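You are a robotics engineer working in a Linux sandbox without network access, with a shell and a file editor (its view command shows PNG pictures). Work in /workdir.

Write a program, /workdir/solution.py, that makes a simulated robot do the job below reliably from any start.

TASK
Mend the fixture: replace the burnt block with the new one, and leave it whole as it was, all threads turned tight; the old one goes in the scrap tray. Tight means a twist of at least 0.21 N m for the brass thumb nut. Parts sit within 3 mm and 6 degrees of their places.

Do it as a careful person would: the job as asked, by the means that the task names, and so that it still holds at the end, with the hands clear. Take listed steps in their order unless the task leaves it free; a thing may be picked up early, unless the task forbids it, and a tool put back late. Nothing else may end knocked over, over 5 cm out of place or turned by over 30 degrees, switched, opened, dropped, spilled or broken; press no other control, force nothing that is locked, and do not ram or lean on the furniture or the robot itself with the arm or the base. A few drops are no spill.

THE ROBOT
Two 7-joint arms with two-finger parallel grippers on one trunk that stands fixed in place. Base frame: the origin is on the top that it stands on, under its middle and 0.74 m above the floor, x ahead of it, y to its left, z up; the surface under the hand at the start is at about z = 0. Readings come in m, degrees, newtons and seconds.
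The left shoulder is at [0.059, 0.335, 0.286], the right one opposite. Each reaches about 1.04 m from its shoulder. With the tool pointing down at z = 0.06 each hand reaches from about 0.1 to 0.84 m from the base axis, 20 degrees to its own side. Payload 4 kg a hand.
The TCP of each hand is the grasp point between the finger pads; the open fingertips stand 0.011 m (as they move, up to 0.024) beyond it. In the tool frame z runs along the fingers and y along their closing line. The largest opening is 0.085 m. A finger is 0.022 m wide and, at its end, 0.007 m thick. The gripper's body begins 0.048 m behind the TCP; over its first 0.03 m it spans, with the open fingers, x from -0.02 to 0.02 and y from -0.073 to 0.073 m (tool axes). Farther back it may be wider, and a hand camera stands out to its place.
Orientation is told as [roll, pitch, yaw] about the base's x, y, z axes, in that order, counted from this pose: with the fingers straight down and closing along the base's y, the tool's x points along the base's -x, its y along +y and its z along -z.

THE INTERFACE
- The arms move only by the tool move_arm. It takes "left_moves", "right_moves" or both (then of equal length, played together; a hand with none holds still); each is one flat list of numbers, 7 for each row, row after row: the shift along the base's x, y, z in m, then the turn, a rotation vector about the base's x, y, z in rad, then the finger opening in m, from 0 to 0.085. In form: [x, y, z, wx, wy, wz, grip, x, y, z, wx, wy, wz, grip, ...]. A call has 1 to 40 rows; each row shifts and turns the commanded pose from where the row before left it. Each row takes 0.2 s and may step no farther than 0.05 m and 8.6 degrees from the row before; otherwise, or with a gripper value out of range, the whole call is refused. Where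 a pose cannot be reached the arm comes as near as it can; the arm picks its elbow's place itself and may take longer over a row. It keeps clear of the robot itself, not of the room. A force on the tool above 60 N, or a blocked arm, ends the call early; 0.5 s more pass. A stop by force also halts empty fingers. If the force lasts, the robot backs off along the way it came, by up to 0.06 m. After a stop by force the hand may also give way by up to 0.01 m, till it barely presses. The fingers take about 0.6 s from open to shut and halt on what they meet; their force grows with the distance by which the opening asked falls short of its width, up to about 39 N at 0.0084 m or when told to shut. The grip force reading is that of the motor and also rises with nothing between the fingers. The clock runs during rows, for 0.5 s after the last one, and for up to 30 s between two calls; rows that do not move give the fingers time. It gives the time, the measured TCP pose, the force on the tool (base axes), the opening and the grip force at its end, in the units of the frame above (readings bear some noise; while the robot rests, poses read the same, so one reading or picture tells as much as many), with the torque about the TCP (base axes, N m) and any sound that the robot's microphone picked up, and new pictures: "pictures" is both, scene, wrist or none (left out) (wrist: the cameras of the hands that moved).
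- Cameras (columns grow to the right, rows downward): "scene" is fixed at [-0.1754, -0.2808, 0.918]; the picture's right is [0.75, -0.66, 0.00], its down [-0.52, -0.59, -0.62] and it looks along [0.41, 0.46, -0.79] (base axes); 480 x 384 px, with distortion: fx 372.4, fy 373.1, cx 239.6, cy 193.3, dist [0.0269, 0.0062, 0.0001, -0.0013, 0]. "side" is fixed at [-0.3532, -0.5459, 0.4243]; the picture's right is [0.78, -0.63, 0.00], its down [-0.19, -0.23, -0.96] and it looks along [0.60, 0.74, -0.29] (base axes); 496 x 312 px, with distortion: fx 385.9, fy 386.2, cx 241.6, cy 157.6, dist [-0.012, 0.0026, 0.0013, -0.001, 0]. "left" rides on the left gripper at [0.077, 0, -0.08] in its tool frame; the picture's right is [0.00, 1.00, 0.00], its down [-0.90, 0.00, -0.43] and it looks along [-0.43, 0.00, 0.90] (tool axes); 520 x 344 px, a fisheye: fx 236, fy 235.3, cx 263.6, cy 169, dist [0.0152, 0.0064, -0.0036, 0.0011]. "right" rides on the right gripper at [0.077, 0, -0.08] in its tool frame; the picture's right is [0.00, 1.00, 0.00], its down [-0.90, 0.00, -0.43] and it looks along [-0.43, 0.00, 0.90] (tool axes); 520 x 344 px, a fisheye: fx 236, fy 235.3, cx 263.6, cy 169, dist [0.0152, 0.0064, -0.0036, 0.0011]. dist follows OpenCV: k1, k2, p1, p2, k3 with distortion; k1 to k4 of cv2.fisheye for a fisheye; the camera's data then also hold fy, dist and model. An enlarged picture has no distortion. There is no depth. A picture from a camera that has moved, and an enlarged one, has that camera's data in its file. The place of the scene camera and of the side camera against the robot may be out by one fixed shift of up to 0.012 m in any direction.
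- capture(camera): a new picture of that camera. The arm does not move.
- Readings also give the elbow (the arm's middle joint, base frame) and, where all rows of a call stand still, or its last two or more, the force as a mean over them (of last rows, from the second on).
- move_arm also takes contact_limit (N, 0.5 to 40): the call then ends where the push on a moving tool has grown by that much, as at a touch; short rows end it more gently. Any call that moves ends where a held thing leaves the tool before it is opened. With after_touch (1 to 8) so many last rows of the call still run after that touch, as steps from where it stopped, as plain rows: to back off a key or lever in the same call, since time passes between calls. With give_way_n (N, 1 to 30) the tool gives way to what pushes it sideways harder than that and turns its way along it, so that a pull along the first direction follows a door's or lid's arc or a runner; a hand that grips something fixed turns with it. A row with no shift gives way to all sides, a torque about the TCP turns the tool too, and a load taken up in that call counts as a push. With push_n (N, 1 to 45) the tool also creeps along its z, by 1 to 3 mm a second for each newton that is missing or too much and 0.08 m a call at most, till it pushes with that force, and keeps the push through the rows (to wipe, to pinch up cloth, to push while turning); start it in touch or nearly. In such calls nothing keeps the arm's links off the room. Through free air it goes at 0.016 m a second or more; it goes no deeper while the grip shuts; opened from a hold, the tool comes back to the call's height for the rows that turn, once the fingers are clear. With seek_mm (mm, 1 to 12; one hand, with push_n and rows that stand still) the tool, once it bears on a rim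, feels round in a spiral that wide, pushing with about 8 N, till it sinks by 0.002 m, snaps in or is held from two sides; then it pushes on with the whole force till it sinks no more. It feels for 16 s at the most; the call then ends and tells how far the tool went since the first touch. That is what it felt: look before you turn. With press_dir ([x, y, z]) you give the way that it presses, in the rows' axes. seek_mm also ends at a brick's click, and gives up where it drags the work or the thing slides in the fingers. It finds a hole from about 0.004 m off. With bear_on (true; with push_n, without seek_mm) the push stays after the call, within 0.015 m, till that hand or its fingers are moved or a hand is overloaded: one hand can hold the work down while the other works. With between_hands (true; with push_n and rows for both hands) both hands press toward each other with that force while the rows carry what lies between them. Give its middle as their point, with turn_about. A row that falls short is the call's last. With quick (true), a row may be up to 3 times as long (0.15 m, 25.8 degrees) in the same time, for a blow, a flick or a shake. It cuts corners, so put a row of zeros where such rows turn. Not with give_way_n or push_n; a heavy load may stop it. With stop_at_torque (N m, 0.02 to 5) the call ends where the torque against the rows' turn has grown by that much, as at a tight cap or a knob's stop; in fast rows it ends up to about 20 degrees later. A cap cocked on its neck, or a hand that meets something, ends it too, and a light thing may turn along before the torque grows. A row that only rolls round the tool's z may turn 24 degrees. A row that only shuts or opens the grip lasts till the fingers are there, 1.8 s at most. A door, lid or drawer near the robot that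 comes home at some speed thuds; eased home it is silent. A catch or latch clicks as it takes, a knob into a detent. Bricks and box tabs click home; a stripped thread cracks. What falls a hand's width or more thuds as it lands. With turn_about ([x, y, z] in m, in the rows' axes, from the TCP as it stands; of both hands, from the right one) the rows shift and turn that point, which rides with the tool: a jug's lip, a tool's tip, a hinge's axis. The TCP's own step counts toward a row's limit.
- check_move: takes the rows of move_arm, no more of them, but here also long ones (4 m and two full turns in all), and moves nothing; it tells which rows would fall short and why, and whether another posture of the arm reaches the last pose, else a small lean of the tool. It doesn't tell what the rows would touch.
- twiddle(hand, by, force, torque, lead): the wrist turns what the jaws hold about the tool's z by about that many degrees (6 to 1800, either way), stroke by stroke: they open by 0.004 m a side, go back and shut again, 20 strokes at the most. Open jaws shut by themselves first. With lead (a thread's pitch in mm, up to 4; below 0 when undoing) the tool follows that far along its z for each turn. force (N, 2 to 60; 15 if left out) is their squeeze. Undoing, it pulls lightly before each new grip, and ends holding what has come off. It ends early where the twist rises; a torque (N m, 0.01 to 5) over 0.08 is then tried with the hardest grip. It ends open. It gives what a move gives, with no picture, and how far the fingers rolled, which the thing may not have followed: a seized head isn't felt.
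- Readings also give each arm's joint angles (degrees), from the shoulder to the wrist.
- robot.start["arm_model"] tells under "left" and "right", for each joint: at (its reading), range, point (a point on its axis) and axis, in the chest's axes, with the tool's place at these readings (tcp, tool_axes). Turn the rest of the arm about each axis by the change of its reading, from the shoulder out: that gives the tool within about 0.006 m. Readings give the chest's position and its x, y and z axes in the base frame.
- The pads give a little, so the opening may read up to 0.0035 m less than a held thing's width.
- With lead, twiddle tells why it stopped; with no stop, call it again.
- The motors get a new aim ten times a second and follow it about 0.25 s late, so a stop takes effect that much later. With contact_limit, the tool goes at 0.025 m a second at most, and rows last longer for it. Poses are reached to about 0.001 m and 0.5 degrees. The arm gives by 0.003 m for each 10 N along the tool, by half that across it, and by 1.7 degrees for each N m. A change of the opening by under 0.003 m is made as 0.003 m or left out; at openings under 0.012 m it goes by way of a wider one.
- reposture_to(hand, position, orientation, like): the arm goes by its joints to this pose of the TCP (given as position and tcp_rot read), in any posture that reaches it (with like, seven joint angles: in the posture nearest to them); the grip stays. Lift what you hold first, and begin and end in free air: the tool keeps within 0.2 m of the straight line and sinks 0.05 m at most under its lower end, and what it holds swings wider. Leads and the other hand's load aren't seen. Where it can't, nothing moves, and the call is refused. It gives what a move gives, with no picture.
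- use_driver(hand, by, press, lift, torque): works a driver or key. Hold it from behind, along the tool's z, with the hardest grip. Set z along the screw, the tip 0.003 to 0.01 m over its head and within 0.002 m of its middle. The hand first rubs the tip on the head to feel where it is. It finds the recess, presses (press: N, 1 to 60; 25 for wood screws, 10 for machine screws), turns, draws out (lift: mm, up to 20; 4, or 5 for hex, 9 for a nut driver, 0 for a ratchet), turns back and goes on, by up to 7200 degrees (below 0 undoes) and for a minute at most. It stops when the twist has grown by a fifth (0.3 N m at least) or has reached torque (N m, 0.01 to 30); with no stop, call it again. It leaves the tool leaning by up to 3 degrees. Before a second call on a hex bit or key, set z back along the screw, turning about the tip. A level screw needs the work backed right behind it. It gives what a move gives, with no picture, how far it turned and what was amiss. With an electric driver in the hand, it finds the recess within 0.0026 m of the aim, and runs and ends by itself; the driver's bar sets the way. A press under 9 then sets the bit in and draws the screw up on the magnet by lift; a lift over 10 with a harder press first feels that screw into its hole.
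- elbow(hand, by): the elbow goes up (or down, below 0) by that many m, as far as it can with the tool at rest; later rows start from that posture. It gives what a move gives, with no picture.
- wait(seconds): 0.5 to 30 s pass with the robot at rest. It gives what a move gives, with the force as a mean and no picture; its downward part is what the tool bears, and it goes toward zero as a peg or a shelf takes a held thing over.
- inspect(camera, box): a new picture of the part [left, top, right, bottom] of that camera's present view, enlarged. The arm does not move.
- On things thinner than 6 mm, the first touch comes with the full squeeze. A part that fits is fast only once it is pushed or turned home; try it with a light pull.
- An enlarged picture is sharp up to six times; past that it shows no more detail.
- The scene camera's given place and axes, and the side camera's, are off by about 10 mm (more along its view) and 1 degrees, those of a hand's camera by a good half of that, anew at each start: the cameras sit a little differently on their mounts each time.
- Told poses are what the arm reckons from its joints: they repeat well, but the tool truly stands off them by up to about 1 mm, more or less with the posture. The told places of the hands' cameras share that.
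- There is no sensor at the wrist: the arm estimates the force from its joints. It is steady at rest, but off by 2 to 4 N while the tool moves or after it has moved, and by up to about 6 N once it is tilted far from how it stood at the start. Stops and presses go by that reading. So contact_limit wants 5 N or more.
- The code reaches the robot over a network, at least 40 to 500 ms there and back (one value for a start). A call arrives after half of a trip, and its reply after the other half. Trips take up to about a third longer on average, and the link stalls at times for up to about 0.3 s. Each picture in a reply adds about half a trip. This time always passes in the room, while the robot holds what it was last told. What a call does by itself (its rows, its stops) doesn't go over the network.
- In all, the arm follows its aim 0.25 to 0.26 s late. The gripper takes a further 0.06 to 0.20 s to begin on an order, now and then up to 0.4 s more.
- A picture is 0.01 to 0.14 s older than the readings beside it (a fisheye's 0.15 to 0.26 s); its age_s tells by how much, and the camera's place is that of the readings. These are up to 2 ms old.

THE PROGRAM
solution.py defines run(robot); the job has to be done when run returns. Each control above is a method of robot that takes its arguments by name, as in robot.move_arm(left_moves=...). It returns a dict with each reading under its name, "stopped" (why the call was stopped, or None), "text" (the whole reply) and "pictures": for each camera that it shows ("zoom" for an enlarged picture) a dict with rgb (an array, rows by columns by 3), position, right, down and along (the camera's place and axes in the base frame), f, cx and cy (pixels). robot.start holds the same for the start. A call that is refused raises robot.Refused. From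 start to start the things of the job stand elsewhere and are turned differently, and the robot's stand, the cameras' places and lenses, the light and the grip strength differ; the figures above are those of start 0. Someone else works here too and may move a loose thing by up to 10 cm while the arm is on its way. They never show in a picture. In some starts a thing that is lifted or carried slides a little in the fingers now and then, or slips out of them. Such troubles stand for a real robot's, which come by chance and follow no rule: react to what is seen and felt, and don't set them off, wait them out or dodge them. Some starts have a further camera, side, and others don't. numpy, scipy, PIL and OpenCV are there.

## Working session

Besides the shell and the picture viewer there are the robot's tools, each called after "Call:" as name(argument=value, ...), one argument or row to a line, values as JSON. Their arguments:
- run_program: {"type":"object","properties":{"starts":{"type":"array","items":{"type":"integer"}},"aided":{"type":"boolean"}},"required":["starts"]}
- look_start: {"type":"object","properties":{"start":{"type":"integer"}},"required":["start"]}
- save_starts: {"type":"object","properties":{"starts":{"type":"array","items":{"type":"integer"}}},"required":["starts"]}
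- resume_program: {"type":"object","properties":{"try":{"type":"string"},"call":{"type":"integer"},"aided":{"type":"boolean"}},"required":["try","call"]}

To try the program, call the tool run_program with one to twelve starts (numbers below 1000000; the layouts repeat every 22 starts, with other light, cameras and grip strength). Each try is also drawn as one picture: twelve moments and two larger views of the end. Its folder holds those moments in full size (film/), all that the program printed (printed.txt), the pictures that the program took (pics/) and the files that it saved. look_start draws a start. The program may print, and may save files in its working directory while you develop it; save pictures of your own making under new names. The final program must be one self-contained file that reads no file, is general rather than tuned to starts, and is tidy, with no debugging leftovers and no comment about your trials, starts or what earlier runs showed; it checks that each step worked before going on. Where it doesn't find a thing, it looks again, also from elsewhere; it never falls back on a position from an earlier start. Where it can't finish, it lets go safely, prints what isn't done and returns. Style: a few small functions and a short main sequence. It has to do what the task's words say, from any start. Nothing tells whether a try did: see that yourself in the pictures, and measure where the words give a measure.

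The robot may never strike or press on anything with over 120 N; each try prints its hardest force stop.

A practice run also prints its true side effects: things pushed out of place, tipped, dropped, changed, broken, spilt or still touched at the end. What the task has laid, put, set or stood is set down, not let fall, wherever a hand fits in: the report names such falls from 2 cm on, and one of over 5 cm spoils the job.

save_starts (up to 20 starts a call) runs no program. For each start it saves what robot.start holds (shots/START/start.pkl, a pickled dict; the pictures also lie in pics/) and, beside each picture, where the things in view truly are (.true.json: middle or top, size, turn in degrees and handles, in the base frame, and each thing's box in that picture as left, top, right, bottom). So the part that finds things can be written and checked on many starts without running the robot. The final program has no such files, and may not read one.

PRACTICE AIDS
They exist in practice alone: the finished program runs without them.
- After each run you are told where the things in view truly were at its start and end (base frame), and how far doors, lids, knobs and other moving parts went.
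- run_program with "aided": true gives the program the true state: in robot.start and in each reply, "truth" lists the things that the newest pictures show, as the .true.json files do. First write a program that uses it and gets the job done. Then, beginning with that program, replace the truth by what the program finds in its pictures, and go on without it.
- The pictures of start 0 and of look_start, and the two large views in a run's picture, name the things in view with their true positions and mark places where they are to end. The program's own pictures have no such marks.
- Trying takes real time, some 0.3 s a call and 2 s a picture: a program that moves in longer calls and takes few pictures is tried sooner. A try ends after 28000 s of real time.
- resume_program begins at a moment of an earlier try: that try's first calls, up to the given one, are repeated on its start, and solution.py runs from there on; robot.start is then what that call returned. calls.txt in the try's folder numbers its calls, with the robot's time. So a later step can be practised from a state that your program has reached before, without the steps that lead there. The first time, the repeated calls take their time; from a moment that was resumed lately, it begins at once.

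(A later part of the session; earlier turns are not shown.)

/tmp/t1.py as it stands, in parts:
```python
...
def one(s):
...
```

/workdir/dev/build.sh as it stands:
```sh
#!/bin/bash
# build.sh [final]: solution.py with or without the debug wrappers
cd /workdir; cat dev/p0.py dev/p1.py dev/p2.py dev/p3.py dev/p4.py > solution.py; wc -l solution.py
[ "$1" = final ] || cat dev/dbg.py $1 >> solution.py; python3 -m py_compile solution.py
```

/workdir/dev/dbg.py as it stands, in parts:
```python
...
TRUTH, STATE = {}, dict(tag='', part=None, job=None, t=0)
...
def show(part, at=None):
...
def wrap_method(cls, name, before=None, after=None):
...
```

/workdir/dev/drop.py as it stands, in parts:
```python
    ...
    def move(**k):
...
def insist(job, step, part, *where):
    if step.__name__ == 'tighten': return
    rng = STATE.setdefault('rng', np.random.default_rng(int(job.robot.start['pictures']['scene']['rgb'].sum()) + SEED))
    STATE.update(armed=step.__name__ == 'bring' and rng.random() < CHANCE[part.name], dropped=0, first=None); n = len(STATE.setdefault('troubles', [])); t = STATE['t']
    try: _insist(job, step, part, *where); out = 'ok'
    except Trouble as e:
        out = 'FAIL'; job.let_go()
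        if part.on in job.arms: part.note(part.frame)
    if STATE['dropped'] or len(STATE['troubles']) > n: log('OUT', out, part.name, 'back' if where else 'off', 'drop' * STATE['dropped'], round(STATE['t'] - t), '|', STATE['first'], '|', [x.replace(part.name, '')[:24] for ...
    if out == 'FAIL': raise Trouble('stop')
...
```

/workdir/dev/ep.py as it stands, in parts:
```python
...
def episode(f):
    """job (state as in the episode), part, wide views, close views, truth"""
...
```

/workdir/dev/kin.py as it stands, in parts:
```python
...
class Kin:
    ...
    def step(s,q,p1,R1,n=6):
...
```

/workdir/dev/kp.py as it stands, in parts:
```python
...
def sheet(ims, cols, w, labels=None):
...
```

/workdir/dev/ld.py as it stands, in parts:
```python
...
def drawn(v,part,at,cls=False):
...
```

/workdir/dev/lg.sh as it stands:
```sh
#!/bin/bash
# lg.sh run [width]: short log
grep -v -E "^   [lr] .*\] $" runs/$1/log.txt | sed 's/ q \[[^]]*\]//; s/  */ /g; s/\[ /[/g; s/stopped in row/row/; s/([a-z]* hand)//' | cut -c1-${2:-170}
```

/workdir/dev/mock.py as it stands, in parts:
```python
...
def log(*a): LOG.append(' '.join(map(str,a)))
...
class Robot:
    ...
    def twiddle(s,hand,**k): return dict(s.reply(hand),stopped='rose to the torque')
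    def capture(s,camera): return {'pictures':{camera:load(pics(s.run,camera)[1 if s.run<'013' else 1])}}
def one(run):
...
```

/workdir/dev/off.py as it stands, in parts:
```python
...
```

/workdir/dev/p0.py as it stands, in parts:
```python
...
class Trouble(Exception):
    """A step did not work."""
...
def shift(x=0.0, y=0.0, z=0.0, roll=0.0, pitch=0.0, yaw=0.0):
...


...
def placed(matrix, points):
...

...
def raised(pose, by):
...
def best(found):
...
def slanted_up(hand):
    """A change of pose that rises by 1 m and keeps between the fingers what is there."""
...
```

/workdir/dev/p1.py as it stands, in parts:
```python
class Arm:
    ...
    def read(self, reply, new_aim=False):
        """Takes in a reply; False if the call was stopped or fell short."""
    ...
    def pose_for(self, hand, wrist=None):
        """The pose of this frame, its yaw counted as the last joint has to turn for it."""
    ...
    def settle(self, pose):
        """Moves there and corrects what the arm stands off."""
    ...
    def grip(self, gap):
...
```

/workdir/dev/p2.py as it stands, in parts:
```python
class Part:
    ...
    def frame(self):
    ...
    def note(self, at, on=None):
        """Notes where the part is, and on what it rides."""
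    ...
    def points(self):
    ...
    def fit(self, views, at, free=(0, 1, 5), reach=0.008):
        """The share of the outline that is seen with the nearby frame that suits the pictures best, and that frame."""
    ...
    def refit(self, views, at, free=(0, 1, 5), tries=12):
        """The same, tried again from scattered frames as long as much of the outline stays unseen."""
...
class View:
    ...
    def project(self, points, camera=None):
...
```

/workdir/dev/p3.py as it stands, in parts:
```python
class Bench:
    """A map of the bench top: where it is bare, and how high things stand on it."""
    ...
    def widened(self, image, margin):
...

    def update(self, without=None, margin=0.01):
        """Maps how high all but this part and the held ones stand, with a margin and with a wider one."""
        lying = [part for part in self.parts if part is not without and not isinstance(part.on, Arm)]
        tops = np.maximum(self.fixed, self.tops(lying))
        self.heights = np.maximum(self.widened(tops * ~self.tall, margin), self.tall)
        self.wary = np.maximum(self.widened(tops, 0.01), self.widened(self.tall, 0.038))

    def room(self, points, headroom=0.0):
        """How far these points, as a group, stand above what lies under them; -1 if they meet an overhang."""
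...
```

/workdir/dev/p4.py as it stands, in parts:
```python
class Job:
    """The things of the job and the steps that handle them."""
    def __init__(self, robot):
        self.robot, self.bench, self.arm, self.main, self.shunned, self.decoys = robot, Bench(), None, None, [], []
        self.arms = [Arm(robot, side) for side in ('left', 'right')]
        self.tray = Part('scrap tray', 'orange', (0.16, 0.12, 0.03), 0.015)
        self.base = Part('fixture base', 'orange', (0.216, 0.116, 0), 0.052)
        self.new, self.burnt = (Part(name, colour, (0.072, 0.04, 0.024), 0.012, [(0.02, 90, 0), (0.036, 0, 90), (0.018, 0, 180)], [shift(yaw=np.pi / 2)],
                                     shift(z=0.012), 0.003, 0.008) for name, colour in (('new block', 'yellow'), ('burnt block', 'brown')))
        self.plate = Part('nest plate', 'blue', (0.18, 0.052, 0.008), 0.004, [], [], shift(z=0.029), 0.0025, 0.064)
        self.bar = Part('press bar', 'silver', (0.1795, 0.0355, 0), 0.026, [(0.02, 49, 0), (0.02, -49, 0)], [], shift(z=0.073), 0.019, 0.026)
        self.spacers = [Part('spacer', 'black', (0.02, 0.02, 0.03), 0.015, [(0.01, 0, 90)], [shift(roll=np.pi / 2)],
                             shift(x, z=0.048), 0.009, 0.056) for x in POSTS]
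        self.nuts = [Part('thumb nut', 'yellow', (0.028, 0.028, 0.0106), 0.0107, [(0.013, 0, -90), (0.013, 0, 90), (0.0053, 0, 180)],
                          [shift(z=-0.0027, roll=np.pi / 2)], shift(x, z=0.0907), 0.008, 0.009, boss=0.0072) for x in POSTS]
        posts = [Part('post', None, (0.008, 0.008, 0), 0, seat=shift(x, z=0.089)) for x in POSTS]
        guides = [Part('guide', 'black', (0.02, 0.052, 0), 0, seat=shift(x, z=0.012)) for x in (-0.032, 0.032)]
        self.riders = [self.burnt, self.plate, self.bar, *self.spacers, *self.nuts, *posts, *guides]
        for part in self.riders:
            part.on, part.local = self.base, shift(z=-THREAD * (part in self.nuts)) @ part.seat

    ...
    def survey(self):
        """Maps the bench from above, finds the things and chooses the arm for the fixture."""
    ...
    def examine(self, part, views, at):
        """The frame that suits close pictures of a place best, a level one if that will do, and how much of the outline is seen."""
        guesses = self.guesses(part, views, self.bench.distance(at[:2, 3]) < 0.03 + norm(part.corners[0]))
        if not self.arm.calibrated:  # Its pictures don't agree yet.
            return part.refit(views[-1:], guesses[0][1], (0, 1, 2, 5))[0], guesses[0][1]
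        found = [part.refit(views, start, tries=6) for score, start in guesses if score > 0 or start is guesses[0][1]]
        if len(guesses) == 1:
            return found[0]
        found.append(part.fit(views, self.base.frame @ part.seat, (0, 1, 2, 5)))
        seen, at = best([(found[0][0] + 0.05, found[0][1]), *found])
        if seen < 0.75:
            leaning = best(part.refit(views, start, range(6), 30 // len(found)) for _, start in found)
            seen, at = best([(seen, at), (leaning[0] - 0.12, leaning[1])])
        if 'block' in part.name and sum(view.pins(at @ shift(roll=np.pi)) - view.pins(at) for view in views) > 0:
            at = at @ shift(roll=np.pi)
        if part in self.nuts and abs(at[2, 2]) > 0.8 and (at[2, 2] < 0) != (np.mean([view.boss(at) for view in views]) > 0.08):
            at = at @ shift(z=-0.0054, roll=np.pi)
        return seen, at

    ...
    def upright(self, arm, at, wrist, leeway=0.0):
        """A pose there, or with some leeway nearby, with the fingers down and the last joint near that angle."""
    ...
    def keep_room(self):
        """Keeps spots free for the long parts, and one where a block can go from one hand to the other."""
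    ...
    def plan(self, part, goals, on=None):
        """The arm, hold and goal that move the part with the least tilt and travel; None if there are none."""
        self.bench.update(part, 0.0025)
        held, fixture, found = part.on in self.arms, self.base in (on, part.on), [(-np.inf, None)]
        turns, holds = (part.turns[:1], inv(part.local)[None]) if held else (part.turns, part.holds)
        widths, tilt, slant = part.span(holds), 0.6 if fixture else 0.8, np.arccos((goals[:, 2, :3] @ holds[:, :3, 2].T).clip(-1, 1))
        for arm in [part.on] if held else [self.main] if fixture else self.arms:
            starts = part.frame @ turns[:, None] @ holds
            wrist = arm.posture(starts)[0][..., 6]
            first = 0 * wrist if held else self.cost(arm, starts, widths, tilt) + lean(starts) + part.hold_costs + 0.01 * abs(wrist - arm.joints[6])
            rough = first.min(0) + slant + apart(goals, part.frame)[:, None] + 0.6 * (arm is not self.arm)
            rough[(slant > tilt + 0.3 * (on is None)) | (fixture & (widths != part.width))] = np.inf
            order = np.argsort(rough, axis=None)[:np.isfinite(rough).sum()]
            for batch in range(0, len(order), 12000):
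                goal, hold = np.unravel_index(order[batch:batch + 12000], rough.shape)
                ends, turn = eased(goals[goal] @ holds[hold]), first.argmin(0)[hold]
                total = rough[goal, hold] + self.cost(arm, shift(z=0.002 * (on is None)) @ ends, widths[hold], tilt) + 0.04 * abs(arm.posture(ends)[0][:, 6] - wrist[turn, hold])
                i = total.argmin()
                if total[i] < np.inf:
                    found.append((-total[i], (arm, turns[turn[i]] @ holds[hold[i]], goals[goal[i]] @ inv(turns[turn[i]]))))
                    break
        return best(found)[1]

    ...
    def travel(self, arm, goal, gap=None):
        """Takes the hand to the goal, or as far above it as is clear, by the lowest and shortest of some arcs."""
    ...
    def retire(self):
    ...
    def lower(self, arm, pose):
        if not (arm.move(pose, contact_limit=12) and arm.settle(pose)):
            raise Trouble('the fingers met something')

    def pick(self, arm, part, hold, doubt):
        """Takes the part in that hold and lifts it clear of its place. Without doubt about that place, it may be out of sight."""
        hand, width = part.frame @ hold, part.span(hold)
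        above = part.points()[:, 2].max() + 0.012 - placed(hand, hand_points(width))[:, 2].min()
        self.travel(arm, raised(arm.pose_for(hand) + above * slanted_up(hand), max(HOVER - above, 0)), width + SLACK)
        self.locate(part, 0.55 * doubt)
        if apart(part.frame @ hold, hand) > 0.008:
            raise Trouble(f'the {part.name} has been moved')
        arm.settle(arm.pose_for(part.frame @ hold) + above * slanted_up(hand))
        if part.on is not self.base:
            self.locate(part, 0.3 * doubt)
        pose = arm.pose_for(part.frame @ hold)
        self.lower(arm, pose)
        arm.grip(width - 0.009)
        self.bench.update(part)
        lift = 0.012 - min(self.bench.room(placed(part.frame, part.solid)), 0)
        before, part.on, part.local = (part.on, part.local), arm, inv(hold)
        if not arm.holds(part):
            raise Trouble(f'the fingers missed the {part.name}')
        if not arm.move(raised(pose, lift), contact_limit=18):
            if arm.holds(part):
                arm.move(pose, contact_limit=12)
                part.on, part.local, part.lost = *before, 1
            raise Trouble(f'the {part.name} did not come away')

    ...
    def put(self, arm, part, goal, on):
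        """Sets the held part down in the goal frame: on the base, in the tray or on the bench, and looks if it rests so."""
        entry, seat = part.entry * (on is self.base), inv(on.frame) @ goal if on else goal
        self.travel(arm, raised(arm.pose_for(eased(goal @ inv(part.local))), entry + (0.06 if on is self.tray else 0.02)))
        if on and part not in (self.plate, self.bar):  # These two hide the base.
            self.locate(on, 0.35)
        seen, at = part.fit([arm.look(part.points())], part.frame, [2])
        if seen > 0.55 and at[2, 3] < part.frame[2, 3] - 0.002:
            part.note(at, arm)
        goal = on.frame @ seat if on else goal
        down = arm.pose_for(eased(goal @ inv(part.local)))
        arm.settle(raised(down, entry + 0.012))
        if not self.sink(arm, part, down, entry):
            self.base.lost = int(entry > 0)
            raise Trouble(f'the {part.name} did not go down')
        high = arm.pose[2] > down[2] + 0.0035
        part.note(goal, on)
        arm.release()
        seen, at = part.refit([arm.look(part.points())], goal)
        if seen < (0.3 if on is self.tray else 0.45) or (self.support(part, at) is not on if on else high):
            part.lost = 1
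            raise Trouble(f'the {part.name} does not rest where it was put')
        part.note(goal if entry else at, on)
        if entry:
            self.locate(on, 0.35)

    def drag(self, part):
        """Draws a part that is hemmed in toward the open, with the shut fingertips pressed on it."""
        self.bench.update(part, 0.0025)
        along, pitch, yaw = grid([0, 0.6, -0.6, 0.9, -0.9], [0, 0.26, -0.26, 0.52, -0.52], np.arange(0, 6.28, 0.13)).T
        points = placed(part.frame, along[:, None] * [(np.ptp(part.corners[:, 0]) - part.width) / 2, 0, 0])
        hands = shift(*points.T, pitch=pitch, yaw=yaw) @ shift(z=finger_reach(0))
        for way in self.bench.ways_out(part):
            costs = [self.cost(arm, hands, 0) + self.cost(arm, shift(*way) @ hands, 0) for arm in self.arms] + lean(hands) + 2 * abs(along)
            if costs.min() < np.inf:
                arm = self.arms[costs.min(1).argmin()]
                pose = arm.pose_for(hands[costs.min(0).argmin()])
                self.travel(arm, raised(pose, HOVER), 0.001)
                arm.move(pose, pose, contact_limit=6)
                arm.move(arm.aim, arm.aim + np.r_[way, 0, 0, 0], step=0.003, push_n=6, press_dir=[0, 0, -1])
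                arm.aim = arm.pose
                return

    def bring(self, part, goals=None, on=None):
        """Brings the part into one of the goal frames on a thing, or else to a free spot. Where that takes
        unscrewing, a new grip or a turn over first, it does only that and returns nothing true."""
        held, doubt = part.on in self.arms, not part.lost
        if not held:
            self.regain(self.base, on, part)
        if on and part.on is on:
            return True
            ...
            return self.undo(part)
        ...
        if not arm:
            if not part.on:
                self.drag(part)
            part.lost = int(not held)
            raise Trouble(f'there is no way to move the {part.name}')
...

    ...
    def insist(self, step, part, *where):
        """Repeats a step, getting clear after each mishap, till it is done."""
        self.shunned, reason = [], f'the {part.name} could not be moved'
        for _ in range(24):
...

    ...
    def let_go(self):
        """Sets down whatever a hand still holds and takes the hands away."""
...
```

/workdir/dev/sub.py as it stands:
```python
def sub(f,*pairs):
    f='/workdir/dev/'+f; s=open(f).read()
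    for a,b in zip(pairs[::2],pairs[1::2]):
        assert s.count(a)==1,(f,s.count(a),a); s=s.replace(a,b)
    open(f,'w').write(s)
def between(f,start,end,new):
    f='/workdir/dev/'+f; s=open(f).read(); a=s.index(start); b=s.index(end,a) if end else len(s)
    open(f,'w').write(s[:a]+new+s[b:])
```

```bash
cd /workdir; for s in 130 134 147; do echo == $s; dev/lg.sh 032_start$s | awk '/FORCED spacer/{f=1} /OUT/{f=0} f' | grep -E "FORCED|^refit find 3 sp|FOUND|TROUBLE" | cut -c1-120 | awk '/^refit/{n++; if(n<=2)print; next}{n=0; print}' | sed 's/refit find 3 spacer//; s/by \[[^]]*\]//; s/| spacer.*//' | head -22; done
```

```text
== 130
FORCED spacer [0.195 0.112 0.19 ]
TROUBLE the arm was stopped on its way 
 [245 96 15] lean 0 e [4.5 -8.2 -6. ] tilt 90  seen 0.15
 [249 87 10] lean 90 e [-0.2 1.3 -1. ] tilt 90  seen 0.38
TROUBLE the spacer is not to be seen 
 [79 50 15] lean 0 e [58.7 -45.5 85. ] tilt 0  seen 0.11
 [78 50 10] lean 90 e [59.8 -44.8 90. ] tilt 0  seen 0.11
TROUBLE the spacer is not to be seen 
 [246 78 15] lean 0 e [2.8 9.8 -6. ] tilt 90  seen 0.13
 [251 77 10] lean 90 e [-2.3 11.3 -1. ] tilt 90  seen 0.12
TROUBLE the spacer is not to be seen 
 [242 93 15] lean 0 e [6.6 -5.2 -6. ] tilt 90  seen 0.12
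 [249 87 10] lean 90 e [-0. 1.4 -1. ] tilt 90  seen 0.43
FOUND spacer [249 87 10] lean 90 e [-0. 1.4 -1. ] tilt 90
TROUBLE the spacer does not rest where it was put 
 [305 -452 15] lean 0 e [0.3 0.8 0. ] tilt 180  seen 0.86
 [308 -448 10] lean 90 e [-3. -3.5 5. ] tilt 180  seen 0.23
FOUND spacer [305 -452 15] lean 0 e [0.3 0.8 0. ] tilt 180
FORCED spacer [0.311 -0.415 0.133]
TROUBLE the arm was stopped on its way 
 [310 -414 15] lean 0 e [0.2 1.4 0. ] tilt 180  seen 0.89
 [314 -411 10] lean 90 e [-3.6 -2.2 5. ] tilt 180  seen 0.24
== 134
FORCED spacer [0.137 0.645 0.15 ]
TROUBLE the spacer did not come away 
 [141 640 156] lean 0 e [-5.1 5.6 -56. ] tilt 0  seen 0.07
 [137 643 151] lean 90 e [-0.6 3.3 -51. ] tilt 0  seen 0.04
FOUND spacer [137 645 101] lean 0 e [-1. 0.8 -0.9] tilt 0
FORCED spacer [0.137 0.645 0.192]
TROUBLE the arm was stopped on its way 
 [14 782 15] lean 0 e [3.6 -2.4 -6. ] tilt 90  seen 0.18
 [19 780 10] lean 90 e [-1. 0.2 -1. ] tilt 90  seen 0.53
TROUBLE the spacer is not to be seen 
 [28 775 15] lean 0 e [-9.8 5.3 -6. ] tilt 90  seen 0.18
 [22 777 10] lean 90 e [-4.2 2.6 -1. ] tilt 90  seen 0.29
TROUBLE the spacer is not to be seen 
 [51 640 15] lean 0 e [-32.9 139.6 -6. ] tilt 90  seen 0.08
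 [55 640 10] lean 90 e [-36.8 140. -1. ] tilt 90  seen 0.08
TROUBLE the spacer is not to be seen 
 [200 658 15] lean 0 e [-34.4 -159.8 85. ] tilt 0  seen 0.03
 [207 653 10] lean 90 e [-40.8 -154.9 90. ] tilt 0  seen 0.11
TROUBLE the spacer is not to be seen 
 [14 783 15] lean 0 e [3.5 -2.7 -6. ] tilt 90  seen 0.17
 [19 780 10] lean 90 e [-0.6 0.3 -1. ] tilt 90  seen 0.56
FOUND spacer [19 780 10] lean 90 e [-0.6 0.3 -1. ] tilt 90
== 147
FORCED spacer [0.22 0.185 0.134]
TROUBLE the arm was stopped on its way 
 [233 212 15] lean 0 e [3. 0.9 -6. ] tilt 90  seen 0.19
 [236 214 10] lean 90 e [-0.1 -0.8 -1. ] tilt 90  seen 0.55
TROUBLE the spacer is not to be seen 
 [170 258 15] lean 0 e [66.2 -44.8 -6. ] tilt 90  seen 0.09
 [170 256 10] lean 90 e [66.4 -43.2 -1. ] tilt 90  seen 0.24
TROUBLE the spacer is not to be seen 
 [275 131 15] lean 0 e [-39.5 81.9 -6. ] tilt 90  seen 0.03
 [271 141 10] lean 90 e [-35. 72.3 -1. ] tilt 90  seen 0.21
TROUBLE the spacer is not to be seen 
 [234 206 15] lean 0 e [2. 7.4 -6. ] tilt 90  seen 0.15
 [236 214 10] lean 90 e [-0. -0.5 -1. ] tilt 90  seen 0.57
FOUND spacer [236 214 10] lean 90 e [-0. -0.5 -1. ] tilt 90
TROUBLE the spacer does not rest where it was put 
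 [122 -65 15] lean 0 e [0.5 -0.4 0. ] tilt 180  seen 0.84
 [119 -66 10] lean 90 e [3. 1.1 5. ] tilt 180  seen 0.21
FOUND spacer [122 -65 15] lean 0 e [0.5 -0.4 0. ] tilt 180
FORCED spacer [0.127 0.155 0.19 ]
TROUBLE the arm was stopped on its way 
 [116 97 15] lean 0 e [-5.4 -9. -6. ] tilt 90  seen 0.2
 [111 89 10] lean 90 e [0.4 -0.9 -1. ] tilt 90  seen 0.64
```

```bash
cd /workdir; cat > /tmp/t6.py <<'E'
exec(open('/workdir/dev/ep.py').read())
ims=[];lab=[]
for f in sorted(glob.glob('/tmp/eps/03*spacer.pkl')):
    job,part,wide,close,t,e=episode(f)
    if abs(t['tilt']-90)>5 or len(close)<3: continue
    px=close[0].project(np.array([t['centre']]))[0]
    if not (100<px[0]<420 and 100<px[1]<420): continue
    out=[]
    for z in (0.010,0.009,0.008):
        s,at=best(part.fit(close,shift(*t['centre'][:2],z,yaw=y)@shift(pitch=np.pi/2),reach=0.004) for y in np.arange(0,3.14,0.4)); out.append(round(float(s),2))
        if z==0.009 and len(ims)<18 and s<0.6:
            for v in close: ims+=[drawn(v,part,at),drawn(v,part,at,True)]; lab+=[f[13:20]+f' {s:.2f}']*2
    print(f[9:],t['size'],out)
sheet(ims,6,230,lab)
E
python3 /tmp/t6.py
```

```text
031_116_103_spacer.pkl [0.02, 0.02, 0.03] [0.72, 0.57, 0.51]
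031_116_109_spacer.pkl [0.02, 0.02, 0.03] [0.7, 0.62, 0.52]
031_118_028_spacer.pkl [0.02, 0.02, 0.03] [0.69, 0.52, 0.54]
031_118_034_spacer.pkl [0.02, 0.02, 0.03] [0.61, 0.48, 0.44]
031_126_041_spacer.pkl [0.02, 0.02, 0.03] [0.85, 0.85, 0.69]
032_130_093_spacer.pkl [0.02, 0.02, 0.03] [0.38, 0.39, 0.34]
032_132_154_spacer.pkl [0.02, 0.02, 0.03] [0.68, 0.55, 0.54]
032_134_083_spacer.pkl [0.02, 0.02, 0.03] [0.53, 0.54, 0.47]
032_141_091_spacer.pkl [0.02, 0.02, 0.03] [0.76, 0.65, 0.51]
032_147_104_spacer.pkl [0.02, 0.02, 0.03] [0.56, 0.49, 0.46]
032_147_148_spacer.pkl [0.02, 0.02, 0.03] [0.65, 0.55, 0.44]
```

View /workdir/dev/v.png

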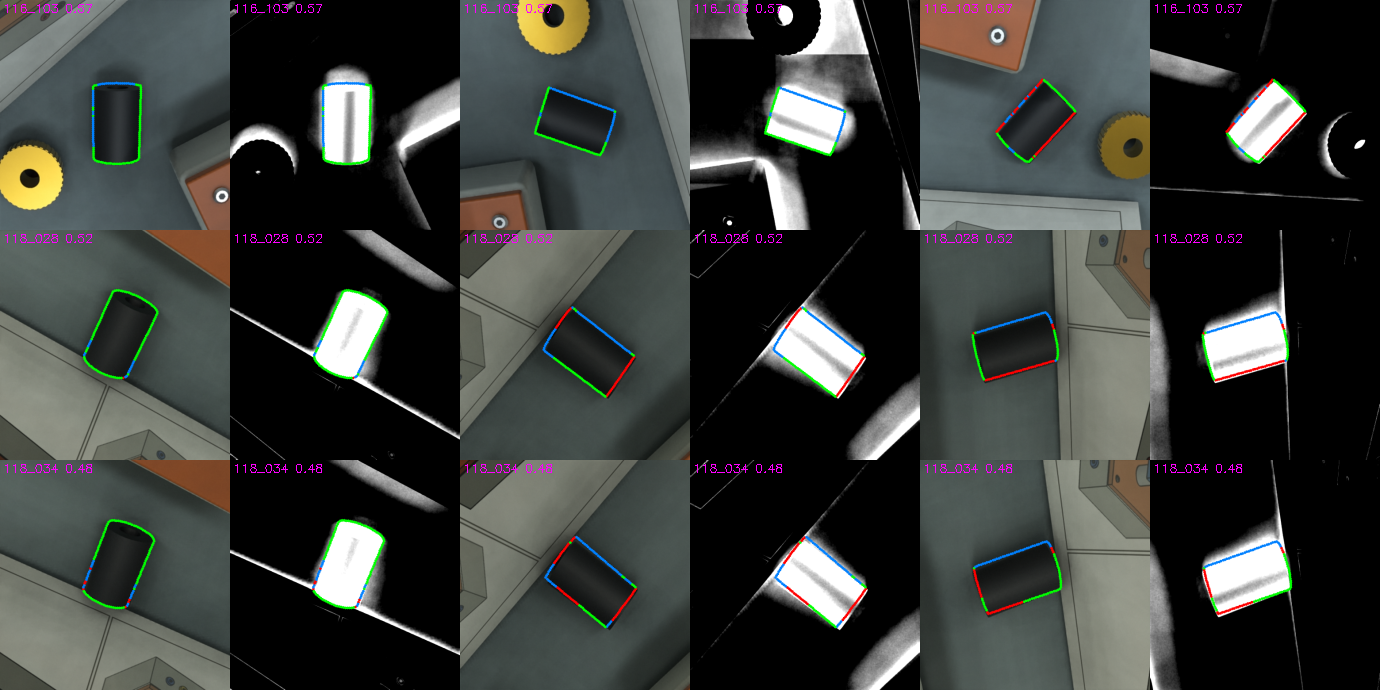

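```bash
cd /workdir/dev; mkdir -p old10; cp p?.py old10/; python3 - <<'E'
import sys; sys.path.insert(0,'/workdir/dev')
from sub import *
sub('p4.py',
'''            leaning = best(part.refit(views, start, range(6), 30 // len(found)) for _, start in found)
            seen, at = best([(seen, at), (leaning[0] - 0.12, leaning[1])])
''','''            self.bench.update(part, 0.0025)
            for share, leaning in (part.refit(views, start, range(6), 30 // len(found)) for _, start in found):
                if not part.round or self.bench.room(placed(leaning, part.corners)) < 0.002:  # It has to rest on something.
                    seen, at = best([(seen, at), (share - 0.12, leaning)])
''',
'''self.main, self.shunned, self.decoys = robot, Bench(), None, None, [], []
''','''self.main = robot, Bench(), None, None
        self.shunned, self.decoys, self.caution = [], [], 1
''',
'''        self.bench.update(part, 0.0025)
        held, fixture''','''        self.bench.update(part, 0.0025, self.caution)
        held, fixture''',
'''        arm.settle(arm.pose_for(part.frame @ hold) + above * slanted_up(hand))
''','''        self.lower(arm, arm.pose_for(part.frame @ hold) + above * slanted_up(hand))
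''',
'''        arm.settle(raised(down, entry + 0.012))
''','''        self.lower(arm, raised(down, entry + 0.012))
''',
'''with the shut fingertips pressed on it."""
        self.bench.update(part, 0.0025)
''','''with the shut fingertips pressed on it; True if they get at it."""
        self.bench.update(part, 0.0025, self.caution)
''',
'''                arm.move(pose, pose, contact_limit=6)
                arm.move(arm.aim, arm.aim + np.r_[way, 0, 0, 0], step=0.003, push_n=6, press_dir=[0, 0, -1])
                arm.aim = arm.pose
                return
''','''                self.shunned.append(frame(pose))
                self.lower(arm, raised(pose, part.points()[:, 2].max() - part.frame[2, 3] + 0.005))
                arm.move(pose, pose, contact_limit=6)
                arm.move(arm.aim, arm.aim + np.r_[way, 0, 0, 0], step=0.003, push_n=6, press_dir=[0, 0, -1])
                arm.aim = arm.pose
                return True
''',
'''            if not part.on:
                self.drag(part)
''','''            if not part.on and not self.drag(part):
                self.caution = 0.5  # What hems it in may lean away: the hand feels for that.
''',
'''        self.shunned, reason = [], f''','''        self.shunned, self.caution, reason = [], 1, f''',
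"raise Trouble('the fingers met something')","raise Trouble('the hand met something')")
sub('p3.py',
'''    def update(self, without=None, margin=0.01):
        """Maps how high all but this part and the held ones stand, with a margin and with a wider one."""
        lying = [part for part in self.parts if part is not without and not isinstance(part.on, Arm)]
        tops = np.maximum(self.fixed, self.tops(lying))
        self.heights = np.maximum(self.widened(tops * ~self.tall, margin), self.tall)
        self.wary = np.maximum(self.widened(tops, 0.01), self.widened(self.tall, 0.038))
''','''    def update(self, without=None, margin=0.01, caution=1):
        """Maps how high all but this part and the held ones stand, with a margin and with a wider one.
        With less caution, things that are not of the job count as lower."""
        tops = self.tops(part for part in self.parts if part is not without and not isinstance(part.on, Arm))
        self.heights = np.maximum(self.widened(np.maximum(tops, caution * self.fixed) * ~self.tall, margin), self.tall)
        self.wary = np.maximum(self.widened(np.maximum(tops, self.fixed), 0.01), self.widened(self.tall, 0.038))
''')
E
grep -n "def drag" -A22 p4.py
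```

```text
349:    def drag(self, part):
350-        """Draws a part that is hemmed in toward the open, with the shut fingertips pressed on it; True if they get at it."""
351-        self.bench.update(part, 0.0025, self.caution)
352-        along, pitch, yaw = grid([0, 0.6, -0.6, 0.9, -0.9], [0, 0.26, -0.26, 0.52, -0.52], np.arange(0, 6.28, 0.13)).T
353-        points = placed(part.frame, along[:, None] * [(np.ptp(part.corners[:, 0]) - part.width) / 2, 0, 0])
354-        hands = shift(*points.T, pitch=pitch, yaw=yaw) @ shift(z=finger_reach(0))
355-        for way in self.bench.ways_out(part):
356-            costs = [self.cost(arm, hands, 0) + self.cost(arm, shift(*way) @ hands, 0) for arm in self.arms] + lean(hands) + 2 * abs(along)
357-            if costs.min() < np.inf:
358-                arm = self.arms[costs.min(1).argmin()]
359-                pose = arm.pose_for(hands[costs.min(0).argmin()])
360-                self.travel(arm, raised(pose, HOVER), 0.001)
361-                self.shunned.append(frame(pose))
362-                self.lower(arm, raised(pose, part.points()[:, 2].max() - part.frame[2, 3] + 0.005))
363-                arm.move(pose, pose, contact_limit=6)
364-                arm.move(arm.aim, arm.aim + np.r_[way, 0, 0, 0], step=0.003, push_n=6, press_dir=[0, 0, -1])
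365-                arm.aim = arm.pose
366-                return True
367-
368-    def bring(self, part, goals=None, on=None):
369-        """Brings the part into one of the goal frames on a thing, or else to a free spot. Where that takes
370-        unscrewing, a new grip or a turn over first, it does only that and returns nothing true."""
371-        held, doubt = part.on in self.arms, not part.lost
```

```bash
cd /workdir; cat > dev/drop3.py <<'E'

# ---- drops into the strip behind the fixture (dev only) ----
_put = Job.put
def put(job, arm, part, goal, on):
    if not STATE.pop('armed', 0): return _put(job, arm, part, goal, on)
    b, rng = job.bench, STATE['rng']; b.update(part, 0.016); c = job.base.frame[:2, 3]
    ok = (b.heights == 0) & (b.places[..., 0] > c[0] + 0.03) & (abs(b.places[..., 1] - c[1]) < 0.11) & (b.places[..., 0] < 0.35) & (ndimage.distance_transform_edt(b.fixed == 0) * b.CELL < 0.07)
    if not ok.any(): return _put(job, arm, part, goal, on)
    xy = b.places[ok][rng.integers(ok.sum())]; job.shunned = []
    job.travel(arm, job.upright(arm, shift(*xy, 0.11), 0, 0.002)); arm.move(arm.aim, arm.aim)
    arm.grip(arm.gap + 0.024); arm.move(arm.aim, arm.aim, arm.aim); arm.grip(0.005); STATE['dropped'] = 1; log('FORCED', part.name, arm.pose[:3].round(3)); raise Trouble('forced')
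Job.put = put
_insist = Job.insist
def insist(job, step, part, *where):
    STATE.setdefault('rng', np.random.default_rng(int(job.robot.start['pictures']['scene']['rgb'].sum())))
    STATE.update(armed=step.__name__ == 'bring', dropped=0, first=None, bold=0); n = len(STATE.setdefault('troubles', [])); t = STATE['t']
    try: _insist(job, step, part, *where); out = 'ok'
    except Trouble as e:
        out = 'FAIL'; job.let_go()
        if part.on in job.arms: part.note(part.frame)
    if STATE['dropped'] or len(STATE['troubles']) > n: log('OUT', out, 'caution', job.caution, round(STATE['t'] - t), '|', STATE['first'], '|', [x.replace(part.name, '')[4:22] for x in STATE['troubles'][n + STATE['dropped']:]][:7], 'END', show(part)[len(part.name):])
    return out == 'ok'
Job.insist = insist
def _first(out, job, part):
    if not STATE.get('first'): STATE['first'] = show(part)[len(part.name):]
wrap_method(Job, 'find', after=_first)

def _run(robot):
    job = Job(robot); job.survey(); job.insist(job.calibrate, job.base, job.main); job.keep_room()
    for nut in job.nuts:
        while STATE['t'] < 1700 and job.insist(job.bring, nut): pass
    job.retire()
E
dev/build.sh dev/drop3.py; python3 dev/mock.py 032_start130 032_start142 | cut -c1-200
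```

```text
1037 solution.py
130 llrrrrrrrrrrrrrr [30] ['9/2', '9/2', '13/3', [275, 275]] [] rc 37 11 main ri t 1275.8000000000009 troubles 0 [] cpu 40
142 rrrrrnrnrrrrrrrrr [15, '-', '-'] ['17/2', '7/2', '10/-2', [275, 275]] [] rc 28 4 main ri t 1142.8000000000025 troubles 0 [] cpu 36
```

Call:
run_program(
  starts=[130,131,132,133,137,138,139,140,142,144,146,149],
  aided=true,
)

```text
start 130: the program ran to its end; ended at 1996 s after 1106 calls; force stops 0; side effects: none; picture: runs/033_start130/film.png
truly, at the start (base frame, m): fixture base middle [0.161, 0.076, 0.071], turned -108.0 degrees; new block middle [0.082, -0.143, 0.015], turned -40.0 degrees; blue nest plate middle [0.161, 0.076, 0.083], turned -108.0 degrees; black spacer middle [0.184, 0.148, 0.1], turned -108.0 degrees; black spacer middle [0.137, 0.005, 0.1], turned -108.0 degrees; press bar middle [0.161, 0.076, 0.112], turned -108.0 degrees; brass thumb nut middle [0.184, 0.148, 0.133], turned -108.0 degrees; brass thumb nut middle [0.137, 0.005, 0.133], turned -108.0 degrees; burnt block middle [0.161, 0.076, 0.067], turned -108.0 degrees; scrap tray top [0.235, -0.26, 0.004], turned -90.0 degrees; third second small parts cabinet drawer middle [0.565, -0.101, 0.412], slid to 0.0 (shut 0.0, open 0.125); second second small parts cabinet drawer middle [0.565, -0.101, 0.485], slid to 0.0 (shut 0.0, open 0.125); third third small parts cabinet drawer middle [0.565, -0.198, 0.412], slid to 0.0 (shut 0.0, open 0.125); bottom second small parts cabinet drawer middle [0.565, -0.101, 0.339], slid to 0.0 (shut 0.0, open 0.125); second third small parts cabinet drawer middle [0.565, -0.198, 0.485], slid to 0.0 (shut 0.0, open 0.125); bottom third small parts cabinet drawer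 middle [0.565, -0.198, 0.339], slid to 0.0 (shut 0.0, open 0.125)
truly, at the end (base frame, m): fixture base middle [0.161, 0.076, 0.071], turned -108.0 degrees; new block middle [0.082, -0.143, 0.015], turned -40.0 degrees; blue nest plate middle [0.161, 0.076, 0.083], turned -108.0 degrees; black spacer middle [0.184, 0.148, 0.1], turned -108.0 degrees; black spacer middle [0.138, 0.005, 0.1], turned -108.0 degrees; press bar middle [0.161, 0.076, 0.112], turned -108.0 degrees; brass thumb nut middle [0.184, 0.148, 0.133], turned -108.0 degrees; brass thumb nut middle [0.311, -0.528, 0.008], turned 68.0 degrees; burnt block middle [0.161, 0.076, 0.067], turned -108.0 degrees; scrap tray top [0.235, -0.26, 0.004], turned -90.0 degrees; top right small parts cabinet drawer middle [0.565, -0.295, 0.558], slid to 0.0 (shut 0.0, open 0.125); top third small parts cabinet drawer middle [0.565, -0.198, 0.558], slid to 0.0 (shut 0.0, open 0.125); second right small parts cabinet drawer middle [0.565, -0.295, 0.485], slid to 0.0 (shut 0.0, open 0.125); second third small parts cabinet drawer middle [0.565, -0.198, 0.485], slid to 0.0 (shut 0.0, open 0.125); top second small parts cabinet drawer middle [0.565, -0.101, 0.558], slid to 0.0 (shut 0.0, open 0.125); third right small parts cabinet drawer middle [0.565, -0.295, 0.412], slid to 0.0 (shut 0.0, open 0.125)
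truly, parts that move: third second small parts cabinet drawer slides from 0 (shut) to 125 (open) mm: 0 at the start, 0 to 0 on the way, 0 at the end; second second small parts cabinet drawer slides from 0 (shut) to 125 (open) mm: 0 at the start, 0 to 0 on the way, 0 at the end; third third small parts cabinet drawer slides from 0 (shut) to 125 (open) mm: 0 at the start, 0 to 0 on the way, 0 at the end; bottom second small parts cabinet drawer slides from 0 (shut) to 125 (open) mm: 0 at the start, 0 to 0 on the way, 0 at the end; second third small parts cabinet drawer slides from 0 (shut) to 125 (open) mm: 0 at the start, 0 to 0 on the way, 0 at the end; bottom third small parts cabinet drawer slides from 0 (shut) to 125 (open) mm: 0 at the start, 0 to 0 on the way, 0 at the end; second right small parts cabinet drawer slides from 0 (shut) to 125 (open) mm: 0 at the start, 0 to 0 on the way, 0 at the end; third right small parts cabinet drawer slides from 0 (shut) to 125 (open) mm: 0 at the start, 0 to 0 on the way, 0 at the end
t 1996.4 troubles 14 ['forced', 'the hand met something', 'the thumb nut does not rest wher']

start 131: the program ran to its end; ended at 1726 s after 964 calls; force stops 0; side effects: none; picture: runs/033_start131/film.png
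truly, at the start (base frame, m): fixture base middle [0.273, 0.134, 0.071], turned -87.0 degrees; new block middle [0.028, -0.159, 0.015], turned -26.0 degrees; blue nest plate middle [0.273, 0.134, 0.083], turned -87.0 degrees; black spacer middle [0.269, 0.209, 0.1], turned -87.0 degrees; black spacer middle [0.276, 0.06, 0.1], turned -87.0 degrees; press bar middle [0.273, 0.134, 0.112], turned -87.0 degrees; brass thumb nut middle [0.269, 0.209, 0.133], turned -87.0 degrees; brass thumb nut middle [0.276, 0.06, 0.133], turned -87.0 degrees; burnt block middle [0.273, 0.134, 0.067], turned -87.0 degrees; scrap tray top [0.235, -0.21, 0.004], turned -90.0 degrees; bottom second small parts cabinet drawer middle [0.565, -0.052, 0.339], slid to 0.0 (shut 0.0, open 0.125); third second small parts cabinet drawer middle [0.565, -0.052, 0.412], slid to 0.0 (shut 0.0, open 0.125); bottom third small parts cabinet drawer middle [0.565, -0.149, 0.339], slid to 0.0 (shut 0.0, open 0.125); bottom left small parts cabinet drawer middle [0.565, 0.045, 0.339], slid to 0.0 (shut 0.0, open 0.125); third third small parts cabinet drawer middle [0.565, -0.149, 0.412], slid to 0.0 (shut 0.0, open 0.125); third left small parts cabinet drawer middle [0.565, 0.045, 0.412], slid to 0.0 (shut 0.0, open 0.125)
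truly, at the end (base frame, m): fixture base middle [0.272, 0.134, 0.071], turned -87.0 degrees; new block middle [0.028, -0.159, 0.015], turned -26.0 degrees; blue nest plate middle [0.272, 0.134, 0.083], turned -87.0 degrees; black spacer middle [0.269, 0.209, 0.1], turned -87.0 degrees; black spacer middle [0.276, 0.059, 0.1], turned -87.0 degrees; press bar middle [0.272, 0.134, 0.112], turned -87.0 degrees; brass thumb nut middle [0.269, 0.209, 0.133], turned -87.0 degrees; brass thumb nut middle [0.065, 0.132, 0.008], turned -133.0 degrees; burnt block middle [0.272, 0.134, 0.067], turned -87.0 degrees; scrap tray top [0.235, -0.21, 0.004], turned -90.0 degrees; top right small parts cabinet drawer middle [0.565, -0.246, 0.558], slid to 0.0 (shut 0.0, open 0.125); second right small parts cabinet drawer middle [0.565, -0.246, 0.485], slid to 0.0 (shut 0.0, open 0.125); top third small parts cabinet drawer middle [0.565, -0.149, 0.558], slid to 0.0 (shut 0.0, open 0.125); second third small parts cabinet drawer middle [0.565, -0.149, 0.485], slid to 0.0 (shut 0.0, open 0.125); third right small parts cabinet drawer middle [0.565, -0.246, 0.412], slid to 0.0 (shut 0.0, open 0.125); top second small parts cabinet drawer middle [0.565, -0.052, 0.558], slid to 0.0 (shut 0.0, open 0.125)
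truly, parts that move: bottom second small parts cabinet drawer slides from 0 (shut) to 125 (open) mm: 0 at the start, 0 to 0 on the way, 0 at the end; third second small parts cabinet drawer slides from 0 (shut) to 125 (open) mm: 0 at the start, 0 to 0 on the way, 0 at the end; bottom third small parts cabinet drawer slides from 0 (shut) to 125 (open) mm: 0 at the start, 0 to 0 on the way, 0 at the end; bottom left small parts cabinet drawer slides from 0 (shut) to 125 (open) mm: 0 at the start, 0 to 0 on the way, 0 at the end; third third small parts cabinet drawer slides from 0 (shut) to 125 (open) mm: 0 at the start, 0 to 0 on the way, 0 at the end; third left small parts cabinet drawer slides from 0 (shut) to 125 (open) mm: 0 at the start, 0 to 0 on the way, 0 at the end; second right small parts cabinet drawer slides from 0 (shut) to 125 (open) mm: 0 at the start, 0 to 0 on the way, 0 at the end; third right small parts cabinet drawer slides from 0 (shut) to 125 (open) mm: 0 at the start, 0 to 0 on the way, 0 at the end
t 1725.7 troubles 42 ['there is no clear way']

start 132: the program ran to its end; ended at 1731 s after 938 calls; force stops 0; side effects: none; picture: runs/033_start132/film.png
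truly, at the start (base frame, m): fixture base middle [0.221, 0.25, 0.071], turned -114.0 degrees; new block middle [0.059, -0.102, 0.015], turned -37.0 degrees; blue nest plate middle [0.22, 0.25, 0.083], turned -114.0 degrees; black spacer middle [0.251, 0.319, 0.1], turned -114.0 degrees; black spacer middle [0.19, 0.181, 0.1], turned -114.0 degrees; press bar middle [0.22, 0.25, 0.112], turned -114.0 degrees; brass thumb nut middle [0.251, 0.319, 0.133], turned -114.0 degrees; brass thumb nut middle [0.19, 0.181, 0.133], turned -114.0 degrees; burnt block middle [0.22, 0.25, 0.067], turned -114.0 degrees; scrap tray top [0.235, -0.16, 0.004], turned -90.0 degrees; bottom left small parts cabinet drawer middle [0.565, 0.095, 0.339], slid to 0.0 (shut 0.0, open 0.125); bottom second small parts cabinet drawer middle [0.565, -0.002, 0.339], slid to 0.0 (shut 0.0, open 0.125); third left small parts cabinet drawer middle [0.565, 0.095, 0.412], slid to 0.0 (shut 0.0, open 0.125); third second small parts cabinet drawer middle [0.565, -0.002, 0.412], slid to 0.0 (shut 0.0, open 0.125); second left small parts cabinet drawer middle [0.565, 0.095, 0.485], slid to 0.0 (shut 0.0, open 0.125); second second small parts cabinet drawer middle [0.565, -0.002, 0.485], slid to 0.0 (shut 0.0, open 0.125)
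truly, at the end (base frame, m): fixture base middle [0.221, 0.25, 0.071], turned -114.0 degrees; new block middle [0.059, -0.102, 0.015], turned -37.0 degrees; blue nest plate middle [0.221, 0.25, 0.083], turned -114.0 degrees; black spacer middle [0.251, 0.319, 0.1], turned -114.0 degrees; black spacer middle [0.19, 0.181, 0.1], turned -114.0 degrees; press bar middle [0.22, 0.25, 0.112], turned -114.0 degrees; brass thumb nut middle [0.251, 0.319, 0.133], turned -114.0 degrees; brass thumb nut middle [0.293, 0.115, 0.008], turned -66.0 degrees; burnt block middle [0.221, 0.25, 0.067], turned -114.0 degrees; scrap tray top [0.235, -0.16, 0.004], turned -90.0 degrees; top right small parts cabinet drawer middle [0.565, -0.196, 0.558], slid to 0.0 (shut 0.0, open 0.125); second right small parts cabinet drawer middle [0.565, -0.196, 0.485], slid to 0.0 (shut 0.0, open 0.125); top third small parts cabinet drawer middle [0.565, -0.099, 0.558], slid to 0.0 (shut 0.0, open 0.125); top left small parts cabinet drawer middle [0.565, 0.095, 0.558], slid to 0.0 (shut 0.0, open 0.125); third right small parts cabinet drawer middle [0.565, -0.196, 0.412], slid to 0.0 (shut 0.0, open 0.125); second third small parts cabinet drawer middle [0.565, -0.099, 0.485], slid to 0.0 (shut 0.0, open 0.125)
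truly, parts that move: bottom left small parts cabinet drawer slides from 0 (shut) to 125 (open) mm: 0 at the start, 0 to 0 on the way, 0 at the end; bottom second small parts cabinet drawer slides from 0 (shut) to 125 (open) mm: 0 at the start, 0 to 0 on the way, 0 at the end; third left small parts cabinet drawer slides from 0 (shut) to 125 (open) mm: 0 at the start, 0 to 0 on the way, 0 at the end; third second small parts cabinet drawer slides from 0 (shut) to 125 (open) mm: 0 at the start, 0 to 0 on the way, 0 at the end; second left small parts cabinet drawer slides from 0 (shut) to 125 (open) mm: 0 at the start, 0 to 0 on the way, 0 at the end; second second small parts cabinet drawer slides from 0 (shut) to 125 (open) mm: 0 at the start, 0 to 0 on the way, 0 at the end; second right small parts cabinet drawer slides from 0 (shut) to 125 (open) mm: 0 at the start, 0 to 0 on the way, 0 at the end; third right small parts cabinet drawer slides from 0 (shut) to 125 (open) mm: 0 at the start, 0 to 0 on the way, 0 at the end
DROP thumb nut pick [0.2946 0.1847 0.0392]
t 1730.5 troubles 14 ['forced', 'the fingers missed the thumb nut', 'the thumb nut does not rest wher', 'there is no clear way', 'there is no way to move the thum']

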